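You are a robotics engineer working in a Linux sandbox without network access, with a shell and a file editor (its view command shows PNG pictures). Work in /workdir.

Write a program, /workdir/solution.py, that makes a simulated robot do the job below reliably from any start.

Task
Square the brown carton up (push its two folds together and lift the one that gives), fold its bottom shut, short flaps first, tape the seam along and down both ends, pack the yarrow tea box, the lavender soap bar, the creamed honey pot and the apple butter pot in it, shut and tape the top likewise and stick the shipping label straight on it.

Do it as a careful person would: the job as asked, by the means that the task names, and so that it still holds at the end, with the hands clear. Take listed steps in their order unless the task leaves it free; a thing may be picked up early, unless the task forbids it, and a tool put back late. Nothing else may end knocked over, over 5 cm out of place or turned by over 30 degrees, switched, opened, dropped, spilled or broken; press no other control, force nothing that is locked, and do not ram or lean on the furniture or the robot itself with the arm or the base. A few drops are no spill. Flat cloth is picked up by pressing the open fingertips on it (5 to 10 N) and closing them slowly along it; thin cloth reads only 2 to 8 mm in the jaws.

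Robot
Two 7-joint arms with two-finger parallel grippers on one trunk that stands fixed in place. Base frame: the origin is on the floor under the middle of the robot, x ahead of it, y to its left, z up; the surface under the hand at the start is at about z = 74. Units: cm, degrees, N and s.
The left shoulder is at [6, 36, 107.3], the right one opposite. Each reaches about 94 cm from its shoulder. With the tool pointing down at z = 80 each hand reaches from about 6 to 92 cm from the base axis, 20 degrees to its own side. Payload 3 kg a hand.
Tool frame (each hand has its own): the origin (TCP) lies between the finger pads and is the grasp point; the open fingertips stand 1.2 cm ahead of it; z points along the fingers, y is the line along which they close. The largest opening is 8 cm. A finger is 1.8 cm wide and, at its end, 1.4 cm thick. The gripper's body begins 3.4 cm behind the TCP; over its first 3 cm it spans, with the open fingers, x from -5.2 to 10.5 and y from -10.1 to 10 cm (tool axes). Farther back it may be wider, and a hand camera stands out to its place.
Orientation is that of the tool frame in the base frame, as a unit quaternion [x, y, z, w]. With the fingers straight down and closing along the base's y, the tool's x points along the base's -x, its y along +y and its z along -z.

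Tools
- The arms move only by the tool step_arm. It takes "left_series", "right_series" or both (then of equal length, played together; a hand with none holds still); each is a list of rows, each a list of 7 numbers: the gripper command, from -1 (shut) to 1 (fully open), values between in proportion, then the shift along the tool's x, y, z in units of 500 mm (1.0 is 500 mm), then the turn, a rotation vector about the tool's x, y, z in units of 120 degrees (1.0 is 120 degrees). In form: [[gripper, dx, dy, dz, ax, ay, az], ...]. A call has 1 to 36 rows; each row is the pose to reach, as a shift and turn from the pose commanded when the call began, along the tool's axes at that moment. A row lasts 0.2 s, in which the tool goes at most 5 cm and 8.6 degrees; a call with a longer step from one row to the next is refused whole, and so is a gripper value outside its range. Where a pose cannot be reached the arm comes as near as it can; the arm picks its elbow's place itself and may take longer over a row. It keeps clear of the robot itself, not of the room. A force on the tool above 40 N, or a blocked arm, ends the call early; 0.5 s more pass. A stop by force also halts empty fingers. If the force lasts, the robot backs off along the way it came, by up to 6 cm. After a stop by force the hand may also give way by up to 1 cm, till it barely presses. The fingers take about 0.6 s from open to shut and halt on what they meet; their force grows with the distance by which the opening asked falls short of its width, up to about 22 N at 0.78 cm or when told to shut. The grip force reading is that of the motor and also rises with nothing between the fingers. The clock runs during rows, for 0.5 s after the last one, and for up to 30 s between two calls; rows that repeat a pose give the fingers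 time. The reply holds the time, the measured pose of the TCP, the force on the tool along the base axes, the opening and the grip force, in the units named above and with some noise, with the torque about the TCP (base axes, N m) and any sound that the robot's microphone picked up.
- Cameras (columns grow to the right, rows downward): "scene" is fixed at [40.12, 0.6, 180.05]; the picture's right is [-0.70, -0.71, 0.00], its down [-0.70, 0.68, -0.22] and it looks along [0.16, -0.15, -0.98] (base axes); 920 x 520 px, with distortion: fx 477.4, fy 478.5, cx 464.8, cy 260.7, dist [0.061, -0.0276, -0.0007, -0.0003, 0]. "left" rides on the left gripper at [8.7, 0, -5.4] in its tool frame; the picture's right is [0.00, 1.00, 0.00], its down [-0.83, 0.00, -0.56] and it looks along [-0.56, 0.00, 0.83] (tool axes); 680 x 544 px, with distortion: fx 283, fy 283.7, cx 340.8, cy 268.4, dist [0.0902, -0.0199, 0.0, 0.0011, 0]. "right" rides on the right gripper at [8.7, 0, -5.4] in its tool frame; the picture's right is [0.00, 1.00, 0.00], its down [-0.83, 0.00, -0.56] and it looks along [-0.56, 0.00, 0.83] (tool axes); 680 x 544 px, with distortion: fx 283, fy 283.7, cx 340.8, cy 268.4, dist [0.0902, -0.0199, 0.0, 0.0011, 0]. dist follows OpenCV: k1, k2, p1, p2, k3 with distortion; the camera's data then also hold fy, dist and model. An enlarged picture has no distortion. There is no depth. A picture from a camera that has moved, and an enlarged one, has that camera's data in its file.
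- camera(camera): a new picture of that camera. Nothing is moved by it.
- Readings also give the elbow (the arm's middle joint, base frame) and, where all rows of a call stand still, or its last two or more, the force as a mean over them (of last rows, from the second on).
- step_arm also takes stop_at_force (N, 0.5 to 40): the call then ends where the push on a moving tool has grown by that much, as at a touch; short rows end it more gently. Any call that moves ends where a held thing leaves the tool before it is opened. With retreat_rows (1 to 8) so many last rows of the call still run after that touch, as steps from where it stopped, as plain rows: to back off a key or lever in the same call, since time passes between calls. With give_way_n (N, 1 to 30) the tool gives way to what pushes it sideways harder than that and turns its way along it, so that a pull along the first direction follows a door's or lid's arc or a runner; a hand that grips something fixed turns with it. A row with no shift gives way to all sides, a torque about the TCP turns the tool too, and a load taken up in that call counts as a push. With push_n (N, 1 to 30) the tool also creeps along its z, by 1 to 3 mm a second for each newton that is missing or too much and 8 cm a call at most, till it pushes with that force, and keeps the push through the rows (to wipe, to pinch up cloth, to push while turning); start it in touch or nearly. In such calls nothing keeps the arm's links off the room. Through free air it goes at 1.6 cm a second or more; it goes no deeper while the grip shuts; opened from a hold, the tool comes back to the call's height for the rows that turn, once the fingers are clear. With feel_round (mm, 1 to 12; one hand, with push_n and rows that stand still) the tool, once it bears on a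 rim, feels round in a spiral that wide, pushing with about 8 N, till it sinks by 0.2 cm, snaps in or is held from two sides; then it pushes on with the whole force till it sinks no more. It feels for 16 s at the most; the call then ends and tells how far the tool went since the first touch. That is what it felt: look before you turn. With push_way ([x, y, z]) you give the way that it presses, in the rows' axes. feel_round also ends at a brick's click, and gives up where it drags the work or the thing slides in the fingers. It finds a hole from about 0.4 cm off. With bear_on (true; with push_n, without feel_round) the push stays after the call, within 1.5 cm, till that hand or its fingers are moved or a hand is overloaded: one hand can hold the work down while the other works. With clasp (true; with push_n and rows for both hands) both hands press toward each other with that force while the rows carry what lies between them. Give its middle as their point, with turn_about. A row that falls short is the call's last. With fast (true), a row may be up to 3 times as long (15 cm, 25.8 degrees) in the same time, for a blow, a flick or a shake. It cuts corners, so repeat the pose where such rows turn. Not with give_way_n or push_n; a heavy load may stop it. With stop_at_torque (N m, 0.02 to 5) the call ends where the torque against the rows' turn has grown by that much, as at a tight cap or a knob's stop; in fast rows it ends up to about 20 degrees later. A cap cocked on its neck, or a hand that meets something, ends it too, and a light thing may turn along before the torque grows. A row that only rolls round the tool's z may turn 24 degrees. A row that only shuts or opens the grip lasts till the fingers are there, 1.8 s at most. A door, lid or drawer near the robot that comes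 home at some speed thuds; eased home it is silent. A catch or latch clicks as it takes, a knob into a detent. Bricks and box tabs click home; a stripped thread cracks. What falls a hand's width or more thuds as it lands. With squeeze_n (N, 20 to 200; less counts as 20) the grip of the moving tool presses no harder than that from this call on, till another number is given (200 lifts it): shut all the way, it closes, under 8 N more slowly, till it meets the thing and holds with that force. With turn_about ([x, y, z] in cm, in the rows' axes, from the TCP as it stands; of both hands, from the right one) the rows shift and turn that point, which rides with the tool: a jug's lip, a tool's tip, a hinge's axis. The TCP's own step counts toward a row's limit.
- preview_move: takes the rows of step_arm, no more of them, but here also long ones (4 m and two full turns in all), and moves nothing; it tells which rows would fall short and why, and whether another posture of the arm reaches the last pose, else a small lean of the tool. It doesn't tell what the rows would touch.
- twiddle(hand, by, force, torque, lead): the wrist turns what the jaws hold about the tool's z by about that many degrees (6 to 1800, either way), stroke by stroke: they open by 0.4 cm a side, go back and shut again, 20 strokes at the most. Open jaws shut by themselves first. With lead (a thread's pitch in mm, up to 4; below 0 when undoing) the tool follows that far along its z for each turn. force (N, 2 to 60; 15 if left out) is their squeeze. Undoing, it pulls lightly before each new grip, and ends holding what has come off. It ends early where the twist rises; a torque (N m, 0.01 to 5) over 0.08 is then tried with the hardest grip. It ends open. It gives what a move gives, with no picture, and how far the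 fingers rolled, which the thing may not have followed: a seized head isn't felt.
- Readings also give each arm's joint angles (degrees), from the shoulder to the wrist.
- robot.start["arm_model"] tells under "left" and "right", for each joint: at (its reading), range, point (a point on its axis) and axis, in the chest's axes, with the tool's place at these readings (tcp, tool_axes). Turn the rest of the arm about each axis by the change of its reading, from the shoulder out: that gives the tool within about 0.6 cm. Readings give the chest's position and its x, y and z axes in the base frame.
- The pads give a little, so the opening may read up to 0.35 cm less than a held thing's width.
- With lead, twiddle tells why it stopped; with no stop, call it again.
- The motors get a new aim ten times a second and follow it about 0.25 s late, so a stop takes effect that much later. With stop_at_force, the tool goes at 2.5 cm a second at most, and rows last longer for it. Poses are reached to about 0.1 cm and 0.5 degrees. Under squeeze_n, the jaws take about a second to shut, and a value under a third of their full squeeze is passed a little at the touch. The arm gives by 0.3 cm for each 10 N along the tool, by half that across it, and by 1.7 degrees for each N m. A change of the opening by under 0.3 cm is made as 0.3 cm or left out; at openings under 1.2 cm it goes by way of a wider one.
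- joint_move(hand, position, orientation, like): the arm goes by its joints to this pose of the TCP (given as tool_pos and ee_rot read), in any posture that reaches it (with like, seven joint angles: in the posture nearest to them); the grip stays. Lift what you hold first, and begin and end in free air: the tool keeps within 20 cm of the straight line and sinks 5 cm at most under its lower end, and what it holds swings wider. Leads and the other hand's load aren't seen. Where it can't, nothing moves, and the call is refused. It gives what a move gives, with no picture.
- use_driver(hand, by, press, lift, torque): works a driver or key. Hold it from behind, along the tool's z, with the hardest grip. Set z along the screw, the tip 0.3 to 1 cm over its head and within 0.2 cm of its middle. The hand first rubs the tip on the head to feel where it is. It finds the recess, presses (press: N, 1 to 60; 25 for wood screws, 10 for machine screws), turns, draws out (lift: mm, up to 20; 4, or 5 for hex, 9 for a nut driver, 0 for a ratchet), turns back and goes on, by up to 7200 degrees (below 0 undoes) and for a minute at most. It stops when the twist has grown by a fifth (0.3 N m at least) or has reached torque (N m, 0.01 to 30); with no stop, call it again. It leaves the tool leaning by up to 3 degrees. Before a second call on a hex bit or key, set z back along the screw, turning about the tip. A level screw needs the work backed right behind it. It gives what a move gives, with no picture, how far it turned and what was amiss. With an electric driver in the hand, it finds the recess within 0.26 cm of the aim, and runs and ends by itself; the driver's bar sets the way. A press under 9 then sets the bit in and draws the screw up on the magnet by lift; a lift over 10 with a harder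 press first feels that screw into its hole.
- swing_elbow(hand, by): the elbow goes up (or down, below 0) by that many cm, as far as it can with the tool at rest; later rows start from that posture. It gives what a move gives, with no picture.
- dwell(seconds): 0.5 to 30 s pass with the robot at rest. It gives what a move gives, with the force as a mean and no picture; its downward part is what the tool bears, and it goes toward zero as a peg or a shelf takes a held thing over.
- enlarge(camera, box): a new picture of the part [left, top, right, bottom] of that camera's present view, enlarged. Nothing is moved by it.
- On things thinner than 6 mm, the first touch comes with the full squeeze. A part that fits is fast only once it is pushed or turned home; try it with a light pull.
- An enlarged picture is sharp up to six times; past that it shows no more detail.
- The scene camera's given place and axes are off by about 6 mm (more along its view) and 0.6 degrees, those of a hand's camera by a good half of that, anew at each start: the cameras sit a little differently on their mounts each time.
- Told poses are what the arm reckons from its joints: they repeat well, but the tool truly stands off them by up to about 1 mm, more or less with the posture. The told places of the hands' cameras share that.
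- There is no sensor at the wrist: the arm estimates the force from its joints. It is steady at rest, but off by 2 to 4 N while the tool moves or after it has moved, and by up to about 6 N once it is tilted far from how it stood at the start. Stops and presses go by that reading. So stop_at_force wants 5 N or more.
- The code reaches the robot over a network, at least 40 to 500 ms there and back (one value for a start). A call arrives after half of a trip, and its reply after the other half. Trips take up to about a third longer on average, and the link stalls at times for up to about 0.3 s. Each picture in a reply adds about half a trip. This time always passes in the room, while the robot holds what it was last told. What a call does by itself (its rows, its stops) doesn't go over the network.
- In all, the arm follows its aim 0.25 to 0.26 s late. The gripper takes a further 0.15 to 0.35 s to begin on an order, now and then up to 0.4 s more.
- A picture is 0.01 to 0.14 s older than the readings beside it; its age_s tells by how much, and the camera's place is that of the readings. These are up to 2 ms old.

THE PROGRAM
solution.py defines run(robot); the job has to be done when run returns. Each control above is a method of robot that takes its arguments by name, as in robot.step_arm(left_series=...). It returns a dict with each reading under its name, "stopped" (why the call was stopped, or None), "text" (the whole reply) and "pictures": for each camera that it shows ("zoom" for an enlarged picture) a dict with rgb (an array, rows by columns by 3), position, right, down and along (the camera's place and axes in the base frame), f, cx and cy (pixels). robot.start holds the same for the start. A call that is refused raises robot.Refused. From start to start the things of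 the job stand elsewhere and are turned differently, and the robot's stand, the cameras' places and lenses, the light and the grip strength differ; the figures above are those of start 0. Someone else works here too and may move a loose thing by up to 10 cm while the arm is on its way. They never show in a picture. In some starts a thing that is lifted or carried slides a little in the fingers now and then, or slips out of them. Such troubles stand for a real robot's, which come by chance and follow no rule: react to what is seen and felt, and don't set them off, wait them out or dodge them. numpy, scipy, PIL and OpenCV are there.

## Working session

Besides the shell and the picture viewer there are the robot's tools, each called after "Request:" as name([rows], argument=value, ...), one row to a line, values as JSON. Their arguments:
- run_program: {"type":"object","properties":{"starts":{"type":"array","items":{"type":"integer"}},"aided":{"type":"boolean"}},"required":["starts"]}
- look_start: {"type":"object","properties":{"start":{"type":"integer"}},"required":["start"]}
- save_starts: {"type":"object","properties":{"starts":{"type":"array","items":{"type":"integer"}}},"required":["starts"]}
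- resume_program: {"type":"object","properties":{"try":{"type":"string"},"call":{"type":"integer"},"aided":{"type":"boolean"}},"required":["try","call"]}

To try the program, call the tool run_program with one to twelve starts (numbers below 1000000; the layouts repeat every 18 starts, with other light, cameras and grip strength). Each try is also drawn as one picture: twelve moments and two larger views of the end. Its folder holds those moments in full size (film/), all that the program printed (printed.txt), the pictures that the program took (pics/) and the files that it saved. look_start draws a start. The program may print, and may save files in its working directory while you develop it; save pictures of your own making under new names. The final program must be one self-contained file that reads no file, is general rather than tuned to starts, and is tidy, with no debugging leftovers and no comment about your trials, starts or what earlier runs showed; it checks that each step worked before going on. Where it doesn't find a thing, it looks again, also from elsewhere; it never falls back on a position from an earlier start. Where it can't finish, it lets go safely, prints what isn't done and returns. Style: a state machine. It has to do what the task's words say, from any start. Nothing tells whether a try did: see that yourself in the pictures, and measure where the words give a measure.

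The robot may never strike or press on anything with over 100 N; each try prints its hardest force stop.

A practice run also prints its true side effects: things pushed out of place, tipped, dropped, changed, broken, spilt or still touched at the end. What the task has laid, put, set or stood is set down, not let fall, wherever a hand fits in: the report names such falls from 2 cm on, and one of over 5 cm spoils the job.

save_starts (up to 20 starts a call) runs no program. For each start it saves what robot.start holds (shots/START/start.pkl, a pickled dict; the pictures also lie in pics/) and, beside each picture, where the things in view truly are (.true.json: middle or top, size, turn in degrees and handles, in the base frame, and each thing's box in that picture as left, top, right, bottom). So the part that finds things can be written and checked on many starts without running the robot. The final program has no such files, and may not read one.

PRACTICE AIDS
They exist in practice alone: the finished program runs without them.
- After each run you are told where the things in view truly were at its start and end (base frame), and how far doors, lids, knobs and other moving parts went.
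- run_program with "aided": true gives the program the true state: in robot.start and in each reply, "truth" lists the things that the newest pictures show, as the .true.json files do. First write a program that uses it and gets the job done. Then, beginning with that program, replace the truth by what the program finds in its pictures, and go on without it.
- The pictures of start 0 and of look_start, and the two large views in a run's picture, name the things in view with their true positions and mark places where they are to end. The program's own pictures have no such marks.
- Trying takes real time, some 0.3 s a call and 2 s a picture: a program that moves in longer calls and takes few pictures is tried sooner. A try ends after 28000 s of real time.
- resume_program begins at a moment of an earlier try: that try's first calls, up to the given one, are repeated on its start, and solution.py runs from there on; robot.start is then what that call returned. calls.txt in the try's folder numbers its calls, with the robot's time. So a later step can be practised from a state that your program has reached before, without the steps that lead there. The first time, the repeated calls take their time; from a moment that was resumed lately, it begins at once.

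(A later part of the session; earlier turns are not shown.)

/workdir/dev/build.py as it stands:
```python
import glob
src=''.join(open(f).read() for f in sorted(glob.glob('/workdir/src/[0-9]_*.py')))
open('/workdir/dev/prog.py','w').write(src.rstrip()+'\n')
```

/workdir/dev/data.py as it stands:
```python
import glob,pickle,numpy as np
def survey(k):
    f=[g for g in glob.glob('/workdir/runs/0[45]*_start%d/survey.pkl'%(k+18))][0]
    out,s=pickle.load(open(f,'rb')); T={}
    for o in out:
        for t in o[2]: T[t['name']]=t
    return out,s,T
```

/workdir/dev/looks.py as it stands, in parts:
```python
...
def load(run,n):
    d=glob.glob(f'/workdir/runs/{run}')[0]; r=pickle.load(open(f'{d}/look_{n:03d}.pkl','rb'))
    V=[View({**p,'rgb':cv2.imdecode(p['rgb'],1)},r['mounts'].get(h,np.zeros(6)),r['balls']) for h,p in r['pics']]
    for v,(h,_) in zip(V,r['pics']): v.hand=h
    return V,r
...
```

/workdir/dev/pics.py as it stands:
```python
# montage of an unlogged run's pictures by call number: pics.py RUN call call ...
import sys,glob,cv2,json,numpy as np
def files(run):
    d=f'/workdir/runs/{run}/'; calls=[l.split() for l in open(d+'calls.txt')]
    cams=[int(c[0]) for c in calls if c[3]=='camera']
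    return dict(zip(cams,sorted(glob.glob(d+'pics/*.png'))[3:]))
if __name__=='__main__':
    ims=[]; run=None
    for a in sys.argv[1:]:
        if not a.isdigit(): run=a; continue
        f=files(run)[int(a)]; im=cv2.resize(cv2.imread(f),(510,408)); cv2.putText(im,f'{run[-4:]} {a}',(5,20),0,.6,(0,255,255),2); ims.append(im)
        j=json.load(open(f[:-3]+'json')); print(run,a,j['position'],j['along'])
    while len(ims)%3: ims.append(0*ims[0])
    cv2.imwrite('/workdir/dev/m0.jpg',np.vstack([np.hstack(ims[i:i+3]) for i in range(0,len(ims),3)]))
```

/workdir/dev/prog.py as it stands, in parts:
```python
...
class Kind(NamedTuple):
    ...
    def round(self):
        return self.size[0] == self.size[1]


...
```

```bash
cd /workdir/dev; python3 - <<'EOF'
import json,numpy as np
from pics import files
for run,lo,hi in (('080_start1045',170,250),('080_start1055',50,135)):
  for call,f in files(run).items():
    j=json.load(open(f[:-3]+'json'))
    if lo<call<hi: print(call,f[-9:],j['position'],np.round(j['along'],2))
EOF
cat relook.py; cat off.py | head -60
```

```text
174 _left.png [49.76, -8.83, 108.38] [ 0.26 -0.72 -0.65]
175 right.png [60.97, -39.25, 108.42] [-0.26  0.71 -0.65]
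181 _left.png [33.13, -9.73, 107.08] [ 0.66 -0.37 -0.66]
182 right.png [72.62, -32.39, 107.02] [-0.66  0.38 -0.65]
188 _left.png [80.9, -6.74, 93.26] [-0.24  0.23 -0.94]
189 right.png [51.99, -60.27, 118.44] [ 0.14  0.54 -0.83]
194 _left.png [60.04, -26.12, 107.35] [-0.26  0.21 -0.94]
195 right.png [52.01, -60.27, 118.43] [ 0.14  0.54 -0.83]
200 _left.png [60.08, -26.22, 107.42] [-0.26  0.21 -0.94]
201 right.png [52.01, -60.27, 118.43] [ 0.14  0.54 -0.83]
207 _left.png [51.07, 23.23, 92.33] [ 0.22 -0.25 -0.94]
208 right.png [52.0, -60.31, 118.43] [ 0.14  0.54 -0.83]
213 _left.png [58.9, -25.46, 106.34] [-0.25  0.21 -0.94]
214 right.png [52.01, -60.3, 118.43] [ 0.14  0.54 -0.83]
219 _left.png [58.94, -25.53, 106.32] [-0.25  0.21 -0.94]
220 right.png [52.01, -60.3, 118.43] [ 0.14  0.54 -0.83]
229 _left.png [57.94, 15.99, 120.25] [ 0.21  0.   -0.98]
230 right.png [58.04, -52.01, 120.29] [ 0.21 -0.   -0.98]
233 _left.png [63.29, 9.51, 116.85] [ 0.03 -0.41 -0.91]
234 right.png [63.42, -39.59, 116.87] [ 0.04  0.41 -0.91]
237 _left.png [57.97, 15.98, 120.28] [ 0.21  0.   -0.98]
238 right.png [58.04, -52.03, 120.28] [ 0.21 -0.   -0.98]
241 _left.png [63.27, 9.57, 116.86] [ 0.04 -0.41 -0.91]
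242 right.png [63.4, -39.59, 116.86] [ 0.04  0.41 -0.91]
245 _left.png [45.92, 27.44, 125.41] [ 0.28 -0.16 -0.95]
246 right.png [46.01, -43.53, 125.51] [ 0.29  0.17 -0.94]
249 _left.png [57.91, 15.99, 120.25] [ 0.21 -0.   -0.98]
51 right.png [62.15, -42.95, 102.13] [-0.1   0.98 -0.18]
55 _left.png [60.02, 15.34, 105.76] [ 0.28 -0.96 -0.  ]
56 right.png [45.32, -30.07, 105.81] [ 0.8   0.61 -0.  ]
62 _left.png [42.27, -3.82, 116.87] [ 0.71 -0.26 -0.66]
63 right.png [73.12, -14.76, 116.96] [-0.71  0.26 -0.65]
69 _left.png [37.85, 2.39, 115.33] [ 0.66 -0.38 -0.65]
70 right.png [77.27, -20.47, 115.43] [-0.66  0.38 -0.65]
75 _left.png [66.26, 14.41, 115.57] [-0.26 -0.67 -0.69]
76 right.png [48.46, -32.1, 115.58] [ 0.26  0.68 -0.69]
80 _left.png [64.05, 8.28, 113.7] [-0.26 -0.67 -0.69]
81 right.png [50.93, -25.82, 113.78] [ 0.26  0.67 -0.69]
85 _left.png [31.26, 1.55, 116.24] [ 0.52 -0.21 -0.83]
86 right.png [83.87, -18.81, 116.24] [-0.52  0.21 -0.83]
91 _left.png [56.97, 0.42, 115.68] [ 0.28 -0.78 -0.56]
92 right.png [68.5, -30.7, 115.72] [-0.29  0.78 -0.56]
95 _left.png [60.03, 9.97, 101.29] [ 0.34 -0.92 -0.19]
96 right.png [76.94, -35.23, 101.33] [-0.34  0.92 -0.19]
99 _left.png [55.04, 5.97, 96.48] [ 0.32 -0.88  0.35]
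100 right.png [70.48, -36.19, 96.54] [-0.32  0.88  0.36]
105 _left.png [37.85, -24.04, 112.21] [ 0.78  0.3  -0.55]
106 right.png [52.87, -58.61, 93.88] [ 0.74  0.14 -0.65]
111 _left.png [57.95, 15.98, 120.25] [ 0.21  0.   -0.98]
112 right.png [58.08, -52.11, 120.29] [ 0.21  0.   -0.98]
115 _left.png [63.28, 9.64, 116.8] [ 0.04 -0.41 -0.91]
116 right.png [63.4, -39.55, 116.84] [ 0.04  0.41 -0.91]
119 _left.png [57.97, 15.97, 120.25] [ 0.21  0.   -0.98]
120 right.png [58.03, -52.01, 120.32] [ 0.21 -0.   -0.98]
123 _left.png [63.25, 9.6, 116.81] [ 0.03 -0.41 -0.91]
124 right.png [63.47, -39.6, 116.86] [ 0.04  0.41 -0.91]
127 _left.png [45.89, 27.53, 125.39] [ 0.29 -0.16 -0.94]
128 right.png [46.06, -43.53, 125.48] [ 0.28  0.17 -0.94]
131 _left.png [57.97, 16.05, 120.26] [ 0.21 -0.   -0.98]
132 right.png [58.06, -52.03, 120.27] [ 0.21  0.   -0.98]
# replays the logged looks of goods with the present code
import sys; sys.path.insert(0,'/workdir/dev')
from looks import *
import re as regex
n=bad=0
for d in sys.argv[1:]:
    for l in open(f'runs/{d}/log.txt'):
        m=regex.match(r'  look (\d+) (yarrow|lavend|creame|apple |tape g|label )',l)
        if not m: continue
        V,r=load(d,int(m[1])); name=[k for k in r['things'] if k.startswith(m[2])][0]; g=r['things'][name]; tr=true_thing(name,r['T'],g)
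        f=locate(g,V,shapes_of(r['things'],[name])); n+=1
        if tr and (not f or not f.is_near(tr,.7,3 if 'yaw' in g.FITTED else 999)): bad+=1; print(d,m[1],name,short(f),'|',short(tr),'| was',l.strip()[-60:])
print(n,bad)
import sys,time; sys.path.insert(0,'/workdir/dev')
import build
from prog import *
from data import survey as load_survey
class Fake:
    Refused=RuntimeError
    def __init__(s,start): s.start=start
def world(k):
    import pickle
    out,s,T=load_survey(k); th=pickle.load(open(f'/workdir/dev/worlds/world{k}.pkl','rb'))[0]; g=T['red tape gun']
    th[BENCH]=Bench(g['centre'][0]-23.6,g['centre'][1]+99,0)
    return Rig(Fake(s),th),th
def tryplan(rig,legs,**kw):
    try: p=rig.plan(legs,**kw)
    except Trouble as e: return None,str(e).replace('the ','')
    return p,f'c{p.cost:.0f}'
def deg(q): return np.degrees(q).round().astype(int).tolist()
```

```bash
cd /workdir/dev; python3 pics.py 080_start1045 200 213 219 080_start1055 99 105 115 >/dev/null; cat $(ls ../runs/080_start1045/pics/*.json | sed -n 5p); cat looks.py; cat ../src/2_things.py
```

```text
{"position": [58.1, -52.0, 120.26], "right": [0.0003, 1.0, -0.0011], "down": [0.9769, -0.0001, 0.2137], "along": [0.2137, -0.0011, -0.9769], "f": 283.0, "cx": 340.8, "cy": 268.4, "fy": 283.7, "dist": [0.0902, -0.0199, 0.0, 0.0011, 0], "model": "radial", "age_s": 0.108}import sys,pickle,time,glob; sys.path.insert(0,'/workdir/dev')
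import build
from wrap import *
def load(run,n):
    d=glob.glob(f'/workdir/runs/{run}')[0]; r=pickle.load(open(f'{d}/look_{n:03d}.pkl','rb'))
    V=[View({**p,'rgb':cv2.imdecode(p['rgb'],1)},r['mounts'].get(h,np.zeros(6)),r['balls']) for h,p in r['pics']]
    for v,(h,_) in zip(V,r['pics']): v.hand=h
    return V,r
def draw(view,things,others=(),scale=1):
    im=(cv2.cvtColor(view.lab,cv2.COLOR_Lab2BGR)*255).clip(0,255).astype(np.uint8); im[~view.clear]//=2
    im=cv2.resize(im,None,fx=scale,fy=scale,interpolation=cv2.INTER_CUBIC)
    bl=[b for t in things for b in t.shapes()]+list(others)
    for t in things:
        p,w=t.edges(); s=view.sees(p,bl)
        if not s.any(): continue
        m=view.nearest_edges(p[s],w[s],0.15)[2]
        for q,mm in zip(view.project(p[s])[0],m): cv2.circle(im,tuple(((q+.5)*scale-.5).round().astype(int).tolist()),1,(0,255,0) if mm>.3 else (255,0,255),-1)
    return im
def sheet(ims,cols,out='/workdir/dev/m0.jpg',w=None):
    if w: ims=[cv2.resize(i,(w,i.shape[0]*w//i.shape[1]),interpolation=cv2.INTER_AREA) for i in ims]
    while len(ims)%cols: ims.append(0*ims[0])
    cv2.imwrite(out,np.vstack([np.hstack(ims[i:i+cols]) for i in range(0,len(ims),cols)]),[1,88])
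if __name__=='__main__':
    ims=[]
    for a in sys.argv[2:]:
        n,_,name=a.partition(':'); V,r=load(sys.argv[1],int(n)); name=[k for k in r['things'] if k.startswith(name or 'carton')][0]
        t=true_thing(name,r['T'],r['things'][name]) or r['things'][name]
        for v in V: im=draw(v,[t],shapes_of(r['things'],[name])); cv2.putText(im,f'{n} {v.hand}',(5,20),0,.7,(0,255,255),2); ims.append(im)
    sheet(ims,4 if len(ims)>4 else 2,w=500 if len(ims)>4 else None)
# -------------------------------------------------------------------------------- shapes of the things

LENGTH, WIDTH, WALL, FLAP, CARD, TAPE = 24.0, 17.0, 10.1, 8.6, 0.35, 4.8
LYING, INVERTED, UPRIGHT = "lying", "bottom up", "upright"


@dataclass(frozen=True)
class Thing:
    x: float
    y: float
    yaw: float
    FITTED, ANGLES = ("x", "y", "yaw"), ()
    PLAIN = 0.5  # the mean merit of its edges in a picture that shows it

    @property
    def place(self):
        return np.array([self.x, self.y, 0.0])

    @property
    def ahead(self):
        return heading(self.yaw)

    @property
    def aside(self):
        return heading(self.yaw + 90)

    def at(self, ahead, aside, z):
        return self.place + ahead * self.ahead + aside * self.aside + z * Z

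    def spots(self, aheads, asides, z):
        return np.array([self.at(ahead, aside, z) for ahead, aside in product(aheads, asides)])

    def shapes(self):
        """The blocks whose edges show in a picture."""
        return self.blocks()

    def edges(self):
        return tuple(map(np.vstack, zip(*(block.edges() for block in self.shapes()))))

    def toward(self, goal, share):
        return replace(self, **{name: getattr(self, name) + share * (getattr(goal, name) - getattr(self, name))
                                for name in ("x", "y", "yaw")})

    def way_to(self, goal, step=1.5, swing=4):
        count = max(np.linalg.norm(goal.place - self.place) / step, abs(goal.yaw - self.yaw) / swing, 1)
        return [self.toward(goal, share) for share in steps(0, 1, 1 / count)]

    def put(self, place, **changes):
        return replace(self, x=place[0], y=place[1], **changes)

    def balls(self, radius=0.0):
        """Balls along its edges."""
        points = self.edges()[0]
        return np.c_[points, np.full(len(points), radius)]

    def aside_to(self, other):
        return (other.place - self.place) @ self.aside

    def is_near(self, other, far, wide, period=180):
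        return np.linalg.norm(self.place - other.place) < far and abs(wrap(self.yaw - other.yaw, period)) < wide


@dataclass(frozen=True)
class Carton(Thing):
    """Lying, its place is the middle of the wall that it lies on, and it heads to the fold that gives.
    Standing, its place is its middle, and it heads along the seam, away from the robot.
    The four upper flaps are at 0 in line with their walls and at 90 when shut."""
    stance: str = LYING
    corner: float = 2.0
    right: float = 0.0
    far: float = 0.0
    left: float = 0.0
    near: float = 0.0
    sealed: bool = False
    PLAIN = 0.33

    @property
    def ANGLES(self):
        return ("corner",) if self.sealed or self.stance == LYING else ("corner", "right", "far", "left", "near")

    def variants(self, name):
        """The carton with one of its angles at each value that it can have."""
        spans = {"corner": (2, 122, 4) if self.stance == LYING else (75, 105, 5),
                 "right": (-78, 60, 6), "left": (-78, 60, 6)}
        return [replace(self, **{name: angle}) for angle in steps(*spans.get(name, (-78, 108, 6)))]

    def lines_up_with(self, site):
        """Whether it stands as near the site as pushes on its long flaps can bring it."""
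        return abs(self.aside_to(site)) < 3 and abs(self.yaw - site.yaw) < 8

    @property
    def is_spread(self):
        return max(self.left, self.right) < -45

    def tint(self):
        if self.sealed:
            return "orange", self.spots(steps(-10.5, 10.5, 3), (-1.2, 0), self.lid)
        return "brown", np.array([block.centre for block in self.blocks()])

    @property
    def rim(self):
        return TABLE + WALL + (FLAP if self.stance == INVERTED else 0.2)

    @property
    def lid(self):
        return self.rim + CARD / 2

    def blocks(self):
        if self.sealed:
            body = Block.standing(self.place, self.yaw, (LENGTH + 2 * CARD, WIDTH + 2 * CARD, self.rim - TABLE))
            return [body._replace(axes=np.column_stack([self.ahead, heading(self.yaw + self.corner), Z])),
                    Block.standing(self.place, self.yaw, (LENGTH, TAPE, 0.06), self.lid - 0.06)]
        one, two, up = (self.ahead, Z, -self.aside) if self.stance == LYING else (self.ahead, self.aside, Z)
        long, short = LENGTH * one, WIDTH * (cos(self.corner) * one + sin(self.corner) * two)
        first = self.at(0, 0, TABLE + CARD) if self.stance == LYING else self.at(0, 0, self.rim - WALL / 2) - short / 2
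        folds = first - long / 2 + np.array([0 * long, long, long + short, short])
        panels = []
        for i, angle in enumerate((self.right, self.far, self.left, self.near)):
            span = folds[(i + 1) % 4] - folds[i]
            along, half, high = unit(span), np.linalg.norm(span) / 2, WALL / 2 - CARD * (i % 2)
            out = np.cross(along, up)
            middle = folds[i] + span / 2 + out * CARD / 2
            panels.append(Block(middle, np.column_stack([along, up, out]), np.array([half, WALL / 2, CARD / 2])))
            for end, bend in ((1, angle), (-1, 90 * (self.stance == UPRIGHT))):
                way = end * up * cos(bend) - out * sin(bend)
                face = end * up * sin(bend) + out * cos(bend)
                hinge = middle + end * high * up - out * CARD / 2
                panels.append(Block(hinge + way * FLAP / 2 + face * CARD / 2, np.column_stack([along, way, face]),
                                    np.array([half - 0.35, FLAP / 2, CARD / 2])))
        return panels


class Kind(NamedTuple):
    """One of the goods: its looks, how it is held, and its place in the carton."""
    size: tuple
    colour: str
    depth: float        # of the grasp under its top
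    off_centre: float   # of the grasp, toward the hand's camera
    lean: float         # of the hand, which keeps its camera off the carton's wall
    aside: float        # of its place from the carton's middle
    rests_on: str = ""

    @property
    def round(self):
        return self.size[0] == self.size[1]


TEA, SOAP, HONEY, APPLE = "yarrow tea box", "lavender soap bar", "creamed honey pot", "apple butter pot"
KINDS = {
    TEA: Kind((9.5, 5.2, 3.6), "green", 0.8, 3.0, 15, 3.3),
    SOAP: Kind((8.0, 5.0, 2.6), "purple", 0.7, 2.3, 15, 3.5, TEA),
    HONEY: Kind((5.4, 5.4, 4.1), "yellow", 0.5, 0.0, 19, -5.0),
    APPLE: Kind((5.4, 5.4, 4.1), "red", 0.8, 0.0, 19, -5.0, HONEY),
}
CARTON, GUN, FEEDER, LEAFLET, BENCH = "carton", "tape gun", "label feeder", "leaflet", "bench"


@dataclass(frozen=True)
class Good(Thing):
    name: str
    foot: float = TABLE

    @property
    def kind(self):
        return KINDS[self.name]

    @property
    def FITTED(self):
        return ("x", "y") if self.kind.round else Thing.FITTED

    @property
    def top(self):
        return self.foot + self.kind.size[2]

    def blocks(self):
        return [Block.standing(self.place, self.yaw, self.kind.size, self.foot, self.kind.round)]

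    def shapes(self):
        length, width, _ = self.kind.size
        if self.kind.round:
            return [Block.standing(self.place, 0, (length, width, 0.1), self.top - 0.1, True)]
        return self.blocks() + [Block.standing(self.place, self.yaw, (length, 0.72 * width, 0.1), self.top - 0.05)]

    def tint(self):
        if self.kind.round:
            return self.kind.colour, self.at(0, 0, self.top) + [2.2 * heading(yaw) for yaw in range(0, 360, 45)]
        return self.kind.colour, self.spots((-3, -1, 1, 3), np.array([-0.44, 0.44]) * self.kind.size[1], self.top)


class HeldGood(Good):
    @property
    def FITTED(self):
        return super().FITTED + ("foot",)


@dataclass(frozen=True)
class Label(Thing):
    """Heads from its barcode end, which hangs over the feeder's edge, to its other end."""
    z: float = TABLE + 7.5
    LENGTH, WIDTH = 11.4, 7.6

    def blocks(self):
        return [Block.standing(self.place, self.yaw, (self.LENGTH, self.WIDTH, 0.1), self.z - 0.1)]

    def tint(self):
        return "white", self.spots((-4.5, -1.5, 1.5, 4.5), (-3.3, 3.3), self.z)


@dataclass(frozen=True)
class Feeder(Label):
    """The feeder with the label on it; its place is the label's."""

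    def blocks(self):
        return super().blocks() + [Block.standing(self.at(2.6, 0, 0), self.yaw, (11.8, 12.0, 7.4))]


@dataclass(frozen=True)
class Gun(Thing):
    """Heads from its handle to its roller. It lies on its side plate, unless a fall has rolled it over."""
    roll: int = 0
    PLAIN = 0.42
    ON_EDGE, FLIPPED = 90, 180
    RESTS = {0: (2.9, 0), ON_EDGE: (4.6, 6.8), FLIPPED: (2.7, 3.7)}  # the height of its middle, and its handle's dip

    def part(self, middle, size=(0, 0, 0), round=False):
        height, dip = self.RESTS[self.roll]
        axes = turn(Z, self.yaw) @ turn(Y, -dip) @ turn(X, self.roll)
        return Block(self.at(0, 0, TABLE + height) + axes @ middle, axes, np.array(size) / 2, round)

    def on_handle(self, ahead):
        return self.part((ahead, -1.7, 0)).centre

    def blocks(self):
        return [self.part((-8.9, -1.7, 0), (13.0, 2.0, 3.0)), self.part((3.5, 0.85, 0), (10.9, 10.9, 4.8), True),
                self.part((14.0, -4.9, 0), (2.4, 2.4, 5.2), True)]

    def shapes(self):
        hub, plate = self.part((3.5, 0.85, 0), (7.6, 7.6, 4.9), True), self.part((1.25, -0.7, -2.75), (10.5, 5.8, 0.3))
        return self.blocks() + [hub] + [plate] * (self.roll > 0)

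    def tint(self):
        hub = [self.part((ahead, aside, 2.4)).centre for ahead, aside in product((1.8, 5.2), (-0.9, 2.6))]
        return "red", np.array([self.on_handle(ahead) for ahead in (-14, -11, -8, -5)] + hub * (self.roll == 0))


@dataclass(frozen=True)
class Leaflet(Thing):
    """Leans back from the middle of its foot, the way it heads."""
    WIDTH, SLOPE, LEAN = 42.0, 30.3, 29.2

    def blocks(self):
        way = cos(self.LEAN) * Z + sin(self.LEAN) * self.ahead
        axes = np.column_stack([self.aside, way, np.cross(self.aside, way)])
        half = np.array([self.WIDTH / 2, self.SLOPE / 2, 0.1])
        return [Block(self.at(0, 0, TABLE) + way * self.SLOPE / 2, axes, half)]

    def tint(self):
        return "white", self.spots([1.5 * sin(self.LEAN)], steps(-19, 19, 4), TABLE + 1.5 * cos(self.LEAN))


@dataclass(frozen=True)
class Bench(Thing):
    """Its place is the left end of its front edge. The strip at its back holds stores and is kept clear of."""

    def blocks(self):
        return [Block.standing(self.at(30, -50, 0), self.yaw, (200, 300, 20), TABLE - 20.5),
                Block.standing(self.at(70, -50, 0), self.yaw, (30, 300, 18))]
```

View /workdir/dev/m0.jpg

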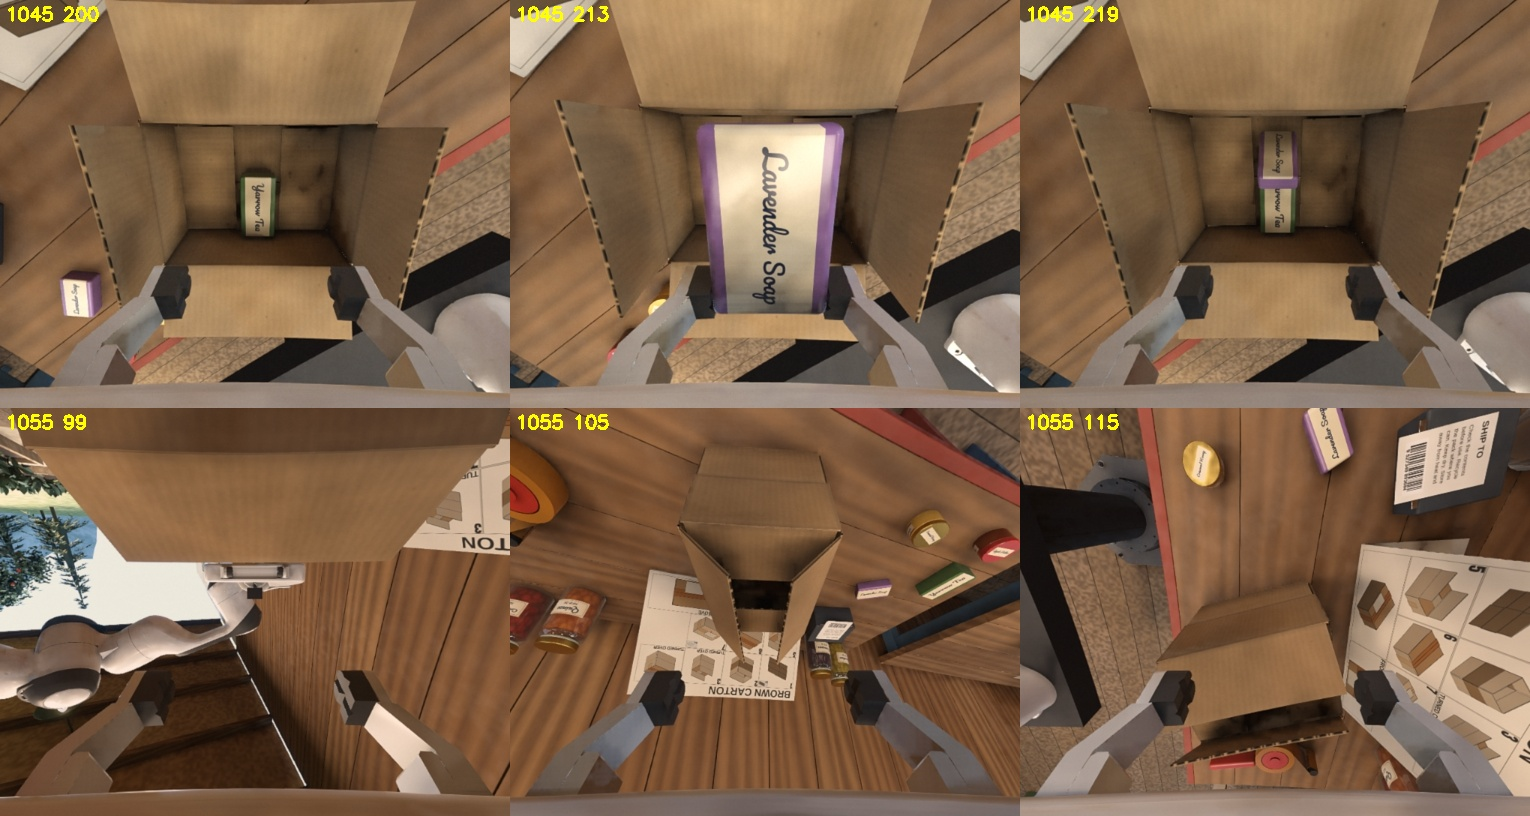

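```bash
cd /workdir; sed -n 298,382p src/6_job.py; grep -n "def shift_inverted" -B32 -A22 src/5_moves.py; grep -n "def carry" -A32 src/5_moves.py
```

```text
                return
        raise Trouble("the bench has no room for the carton")

    def plan_take(self, good, carton=None):
        """A plan to take the good if it stood there, with the carton as it is or as given."""
        return cheapest(moving_ways(good, good),
                        lambda way: self.rig.plan(carry(good, good, way)[0], jaws_for(good), [good.name], carton), 1)[1]

    def is_handy(self, good):
        """Whether a good that stands there is out of the way, and can be brought to the carton when its turn comes."""
        carton = self.carton
        if not (carton.stance == UPRIGHT and carton.is_spread and abs(carton.aside_to(self.fold_site)) <= 2.5):
            carton = replace(self.fold_site, stance=UPRIGHT, **LONG_SPREAD)

        def plan_for(way):
            reach, lift, _, _ = carry(good, place_in(carton, good.name), way)
            return self.rig.plan(reach + lift, jaws_for(good), KINDS, carton)

        try:
            return room(self.keep_out, good.blocks()) > 0.5 and bool(cheapest(packing_ways(good, carton), plan_for, 1))
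        except Trouble:
            return False

    # ---- moves that several states share

    def work(self, moves):
        """Makes the first move on the carton that can be made, and looks at what came of it."""
        index, plan = cheapest(range(len(moves())), lambda index: self.plan_move(moves()[index]), 1)
        self.approach(plan, dict.fromkeys(HANDS, moves()[index].opening), CARTON)
        move = moves()[index]
        start, goal = self.carton_guesses = [move.start, move.goal]
        self.rig.perform(*move.legs)
        self.rig.trail, self.things[CARTON], self.put_off = [], goal, set()
        self.look(CARTON, angles=[name for name in goal.ANGLES if abs(getattr(goal, name) - getattr(start, name)) > 3])
        self.carton_guesses = []

    def drag_to(self, site):
        holds = list(product((0, 4), (5, -3, -10)))
        self.work(lambda: [drag_flat(self.carton, site, lean, nearer) for nearer, lean in holds])

    def shove_by(self, aside):
        hands = HANDS if aside > 0 else HANDS[::-1]
        self.work(lambda: [shove(self.carton, aside, hand) for hand in hands])

    def take(self, hand, reach, width, **options):
        """Goes down round a thing, feeling for a touch, and grips it."""
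        self.rig.perform(*reach[:-1])
        if self.rig.feel(reach[-1], 14):
            raise Trouble("the fingers came down on something")
        self.rig.grip({hand: SHUT}, **options)
        if abs(self.rig.width(hand) - width) > 0.6:
            raise Trouble("the fingers missed their hold")
        self.rig.held[hand] = self.rig.width(hand)

    def set_down(self, hand, lower, opening, leave, leeway=1.2):
        """Lowers a thing until it bears on what is under it, and only then lets go."""
        self.rig.perform(*lower[:-1])
        self.rig.feel(lower[-1], 10)
        if self.rig.aim[hand].p[2] > lower[-1].poses[hand][-1].p[2] + leeway:
            raise Trouble("the thing does not go down into its place")
        self.let_go(hand, opening, leave)

    def let_go(self, hand, opening, leave):
        self.rig.grip({hand: opening})
        self.rig.trail = []
        self.rig.perform(*leave)

    @contextmanager
    def holding_gun(self, carton=None):
        """Takes the gun and lifts it, high if for a carton; afterwards lays it in its home and finds it there."""
        reach, lift, lower, leave = fetch_gun(self.gun, self.gun_home, carton)
        self.take(RIGHT, reach, 2.2, squeeze_n=20)
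        gun = self.things.pop(GUN)
        try:
            self.rig.perform(*lift)
            self.rig.grip({RIGHT: SHUT}, squeeze_n=200)
            self.rig.load[RIGHT] = (GUN_BALLS,)
            yield
            self.rig.trail = []
            self.set_down(RIGHT, lower, GUN_JAWS, leave, 4)
            gun = self.gun_home
        finally:
            self.things[GUN] = gun
        self.look(GUN)

118-
119-    def watch(hand):
120-        above = clasp(hand, start, take + HOVER, 0, 4)
121-        return Pose(above.p + 4 * Z, leaning(SIDE[hand] * start.aside, -45))
122-
123-    high = TABLE + 20
124-    return [both(lambda hand: [watch(hand), clasp(hand, start, take + HOVER, 0, 4), clasp(hand, start, take, 0, 2.5)]),
125-            both(lambda hand: [clasp(hand, start, take, 0, -0.7)], 0.5),
126-            both(lambda hand: [clasp(hand, start, high, 0, -0.7)], 1.0),
127-            both(lambda hand: [clasp(hand, where, high, 0, -0.7) for where in start.way_to(goal)], 1.0, 0, 3),
128-            both(lambda hand: [clasp(hand, goal, high, rolled, -0.7) for rolled in steps(0, angle, 6)], 1.0, 0, 4),
129-            both(lambda hand: [clasp(hand, goal, put + 1.5, angle, -0.7)], 1.5),
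130-            both(lambda hand: [clasp(hand, goal, put, angle, -0.7)], 0.4),
131-            both(lambda hand: [clasp(hand, goal, put, angle, 2)], 1.0),
132-            both(lambda hand: [clasp(hand, goal, put + 18, angle, 5)])]
133-
134-
135-def stand_up(carton, goal):
136-    """The lying carton is clasped by its short walls and stood on its top flaps."""
137-    up_the_wall = 12.0
138-    start = Thing(*carton.at(up_the_wall * cos(carton.corner), 0, 0)[:2], carton.yaw + 90)
139-    end = Thing(*goal.at(0, WIDTH / 2 - up_the_wall, 0)[:2], goal.yaw - 90)
140-    take, put = TABLE + CARD + up_the_wall * sin(carton.corner), TABLE + FLAP + WALL / 2 + 0.05
141-    return Move(carton, goal, 6, roll(start, take, end, put, LENGTH / 2, 90, (6, 0)))
142-
143-
144-def turn_over(carton, site):
145-    """The carton is clasped by its long walls and stood on its taped bottom."""
146-    goal, take, put = replace(site, stance=UPRIGHT), carton.rim - CLASP_DEPTH, TABLE + CARD + CLASP_DEPTH + 0.05
147-    return Move(carton, goal, OPEN, roll(carton, take, goal, put, WIDTH / 2, 180, (13, -13)))
148-
149-
150:def shift_inverted(carton, site):
151-    """The carton is clasped by its long walls and set on the site, still bottom up."""
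152-    goal, height = carton.put(site.place, yaw=site.yaw), carton.rim - CLASP_DEPTH
153-    return Move(carton, goal, OPEN, roll(carton, height, goal, height + 0.05, WIDTH / 2, 0, (13, 13)))
154-
155-
156-def shove(carton, aside, hand):
157-    """One hand slides the open carton sideways, with its fingers against the inside of a long wall."""
158-    out, goal = np.sign(aside) * carton.aside, carton.put(carton.at(0, aside, 0))
159-
160-    def fingers(where, slack):
161-        spot = where.at(0, 0, carton.rim - 2.2) + (WIDTH / 2 - slack) * out
162-        return Pose.placing(FINGER_EDGE, spot, leaning(-out, -10))
163-
164-    legs = [Leg({hand: [fingers(carton, 1.5).raised(HOVER + 4), fingers(carton, 1.5).raised(4)]}),
165-            Leg({hand: [fingers(carton, 1.5), fingers(goal, -0.1), fingers(goal, 1.5)]}, 0.8),
166-            Leg({hand: [fingers(goal, 1.5).raised(HOVER + 4)]})]
167-    return Move(carton, goal, OPEN, legs)
168-
169-
170-def on_flap(hinge, out, angle, reach, lean, face=1, slack=0.0):
171-    """The fingertips on the outer (1) or inner (-1) face of a flap, this far from its hinge."""
172-    way, normal = Z * cos(angle) - out * sin(angle), out * cos(angle) + Z * sin(angle)
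378:def carry(good, goal, way):
379-    """Gives the legs to reach for the good, to lift and bring it, to lower it and to leave it. A wide turn is made
380-    nearer to the shoulder. A box comes down a little aside, clear of the carton's wall."""
381-    kind, (yaw, goal_yaw, lean, height) = good.kind, way
382-
383-    def holding(thing, about):
384-        yaw = about if kind.round else about + wrap(thing.yaw - about, 180)
385-        grasp = thing.place - kind.off_centre * heading(yaw) + (thing.top - kind.depth) * Z
386-        return Pose(grasp, leaning(-heading(yaw), lean))
387-
388-    take, put = holding(good, yaw), holding(goal, goal_yaw)
389-    lifted, aside = take.raised(height), put.moved(-0.4 * kind.off_centre * heading(goal_yaw))
390-    above = aside.raised(lifted.p[2] - put.p[2])
391-    bow = abs(goal_yaw - yaw) / 30 * heading(150)
392-    over = [Pose(lifted.toward(above, share).p + bow * sin(180 * share),
393-                 leaning(-heading(yaw + share * (goal_yaw - yaw)), lean)) for share in steps(0, 1, 0.125)[1:-1]]
394-    return ([Leg({LEFT: [take.raised(9), take.raised(3.5)]}), Leg({LEFT: [take]}, 0.5)],
395-            [Leg({LEFT: [take.raised(2)]}, 1.0), Leg({LEFT: [lifted, *over, above]}, 3.5)],
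396-            [Leg({LEFT: [aside.raised(6), put.raised(3)]}, 2.5), Leg({LEFT: [put.raised(-0.15)]}, 0.4)],
397-            [Leg({LEFT: [put.raised(3)]}, 1.5), Leg({LEFT: [put.raised(9), above]})])
398-
399-
400-def slide(good, goal, hand, yaw, roll):
401-    """Fingertips press on a good that cannot be taken, and slide it over the table. With a roll, the hand is open
402-    and presses with its outer finger alone and short of the middle, which reaches farther."""
403-    R = leaning(-heading(yaw), 0 if roll else 8) @ turn(X, -roll)
404-    pad = TIP + np.sign(roll) * (OPEN / 2 * Y + 1.9 * (cos(roll) * Y + sin(roll) * Z))
405-
406-    def pads(where, height):
407-        return Pose.placing(pad, where.place + (good.top + height) * Z, R)
408-
409-    return [Leg({hand: [pads(good, 10), pads(good, 1.5)]}), Leg({hand: [pads(good, -0.3)]}, 0.4),
410-            Leg({hand: [pads(goal, -0.3)]}, 0.8), Leg({hand: [pads(goal, 1.5)]}, 0.6), Leg({hand: [pads(goal, 10)]})]
```

```bash
cd /workdir/dev; python3 pics.py 080_start1055 85 91 92 95 96 080_start1045 207 >/dev/null; sed -n '84,110p' ../runs/080_start1055/calls.txt | tr '\n' ';'; sed -n '200,222p' ../runs/080_start1045/calls.txt | tr '\n' ';'
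```

```text
84 231.7 s joint_move;85 231.8 s camera;86 231.9 s camera;87 241.0 s step_arm;88 243.8 s step_arm;89 262.4 s dwell;90 265.0 s step_arm;91 265.1 s camera;92 265.2 s camera;93 269.0 s joint_move;94 271.7 s joint_move;95 271.8 s camera;96 271.9 s camera;97 280.8 s step_arm;98 285.1 s step_arm;99 285.2 s camera;100 285.4 s camera;101 288.6 s step_arm;102 291.8 s joint_move;103 294.9 s joint_move;104 297.9 s joint_move;105 297.9 s camera;106 298.1 s camera;107 301.6 s step_arm;108 304.0 s joint_move;109 306.1 s joint_move;110 308.9 s joint_move;200 580.3 s camera;201 580.8 s camera;202 583.1 s step_arm;203 584.5 s joint_move;204 587.1 s joint_move;205 589.6 s joint_move;206 591.0 s joint_move;207 591.4 s camera;208 591.9 s camera;209 593.9 s step_arm;210 596.2 s step_arm;211 598.6 s step_arm;212 605.9 s step_arm;213 606.2 s camera;214 606.7 s camera;215 610.4 s step_arm;216 612.9 s step_arm;217 615.3 s step_arm;218 617.8 s step_arm;219 618.1 s camera;220 618.7 s camera;221 621.8 s step_arm;222 623.6 s step_arm;
```

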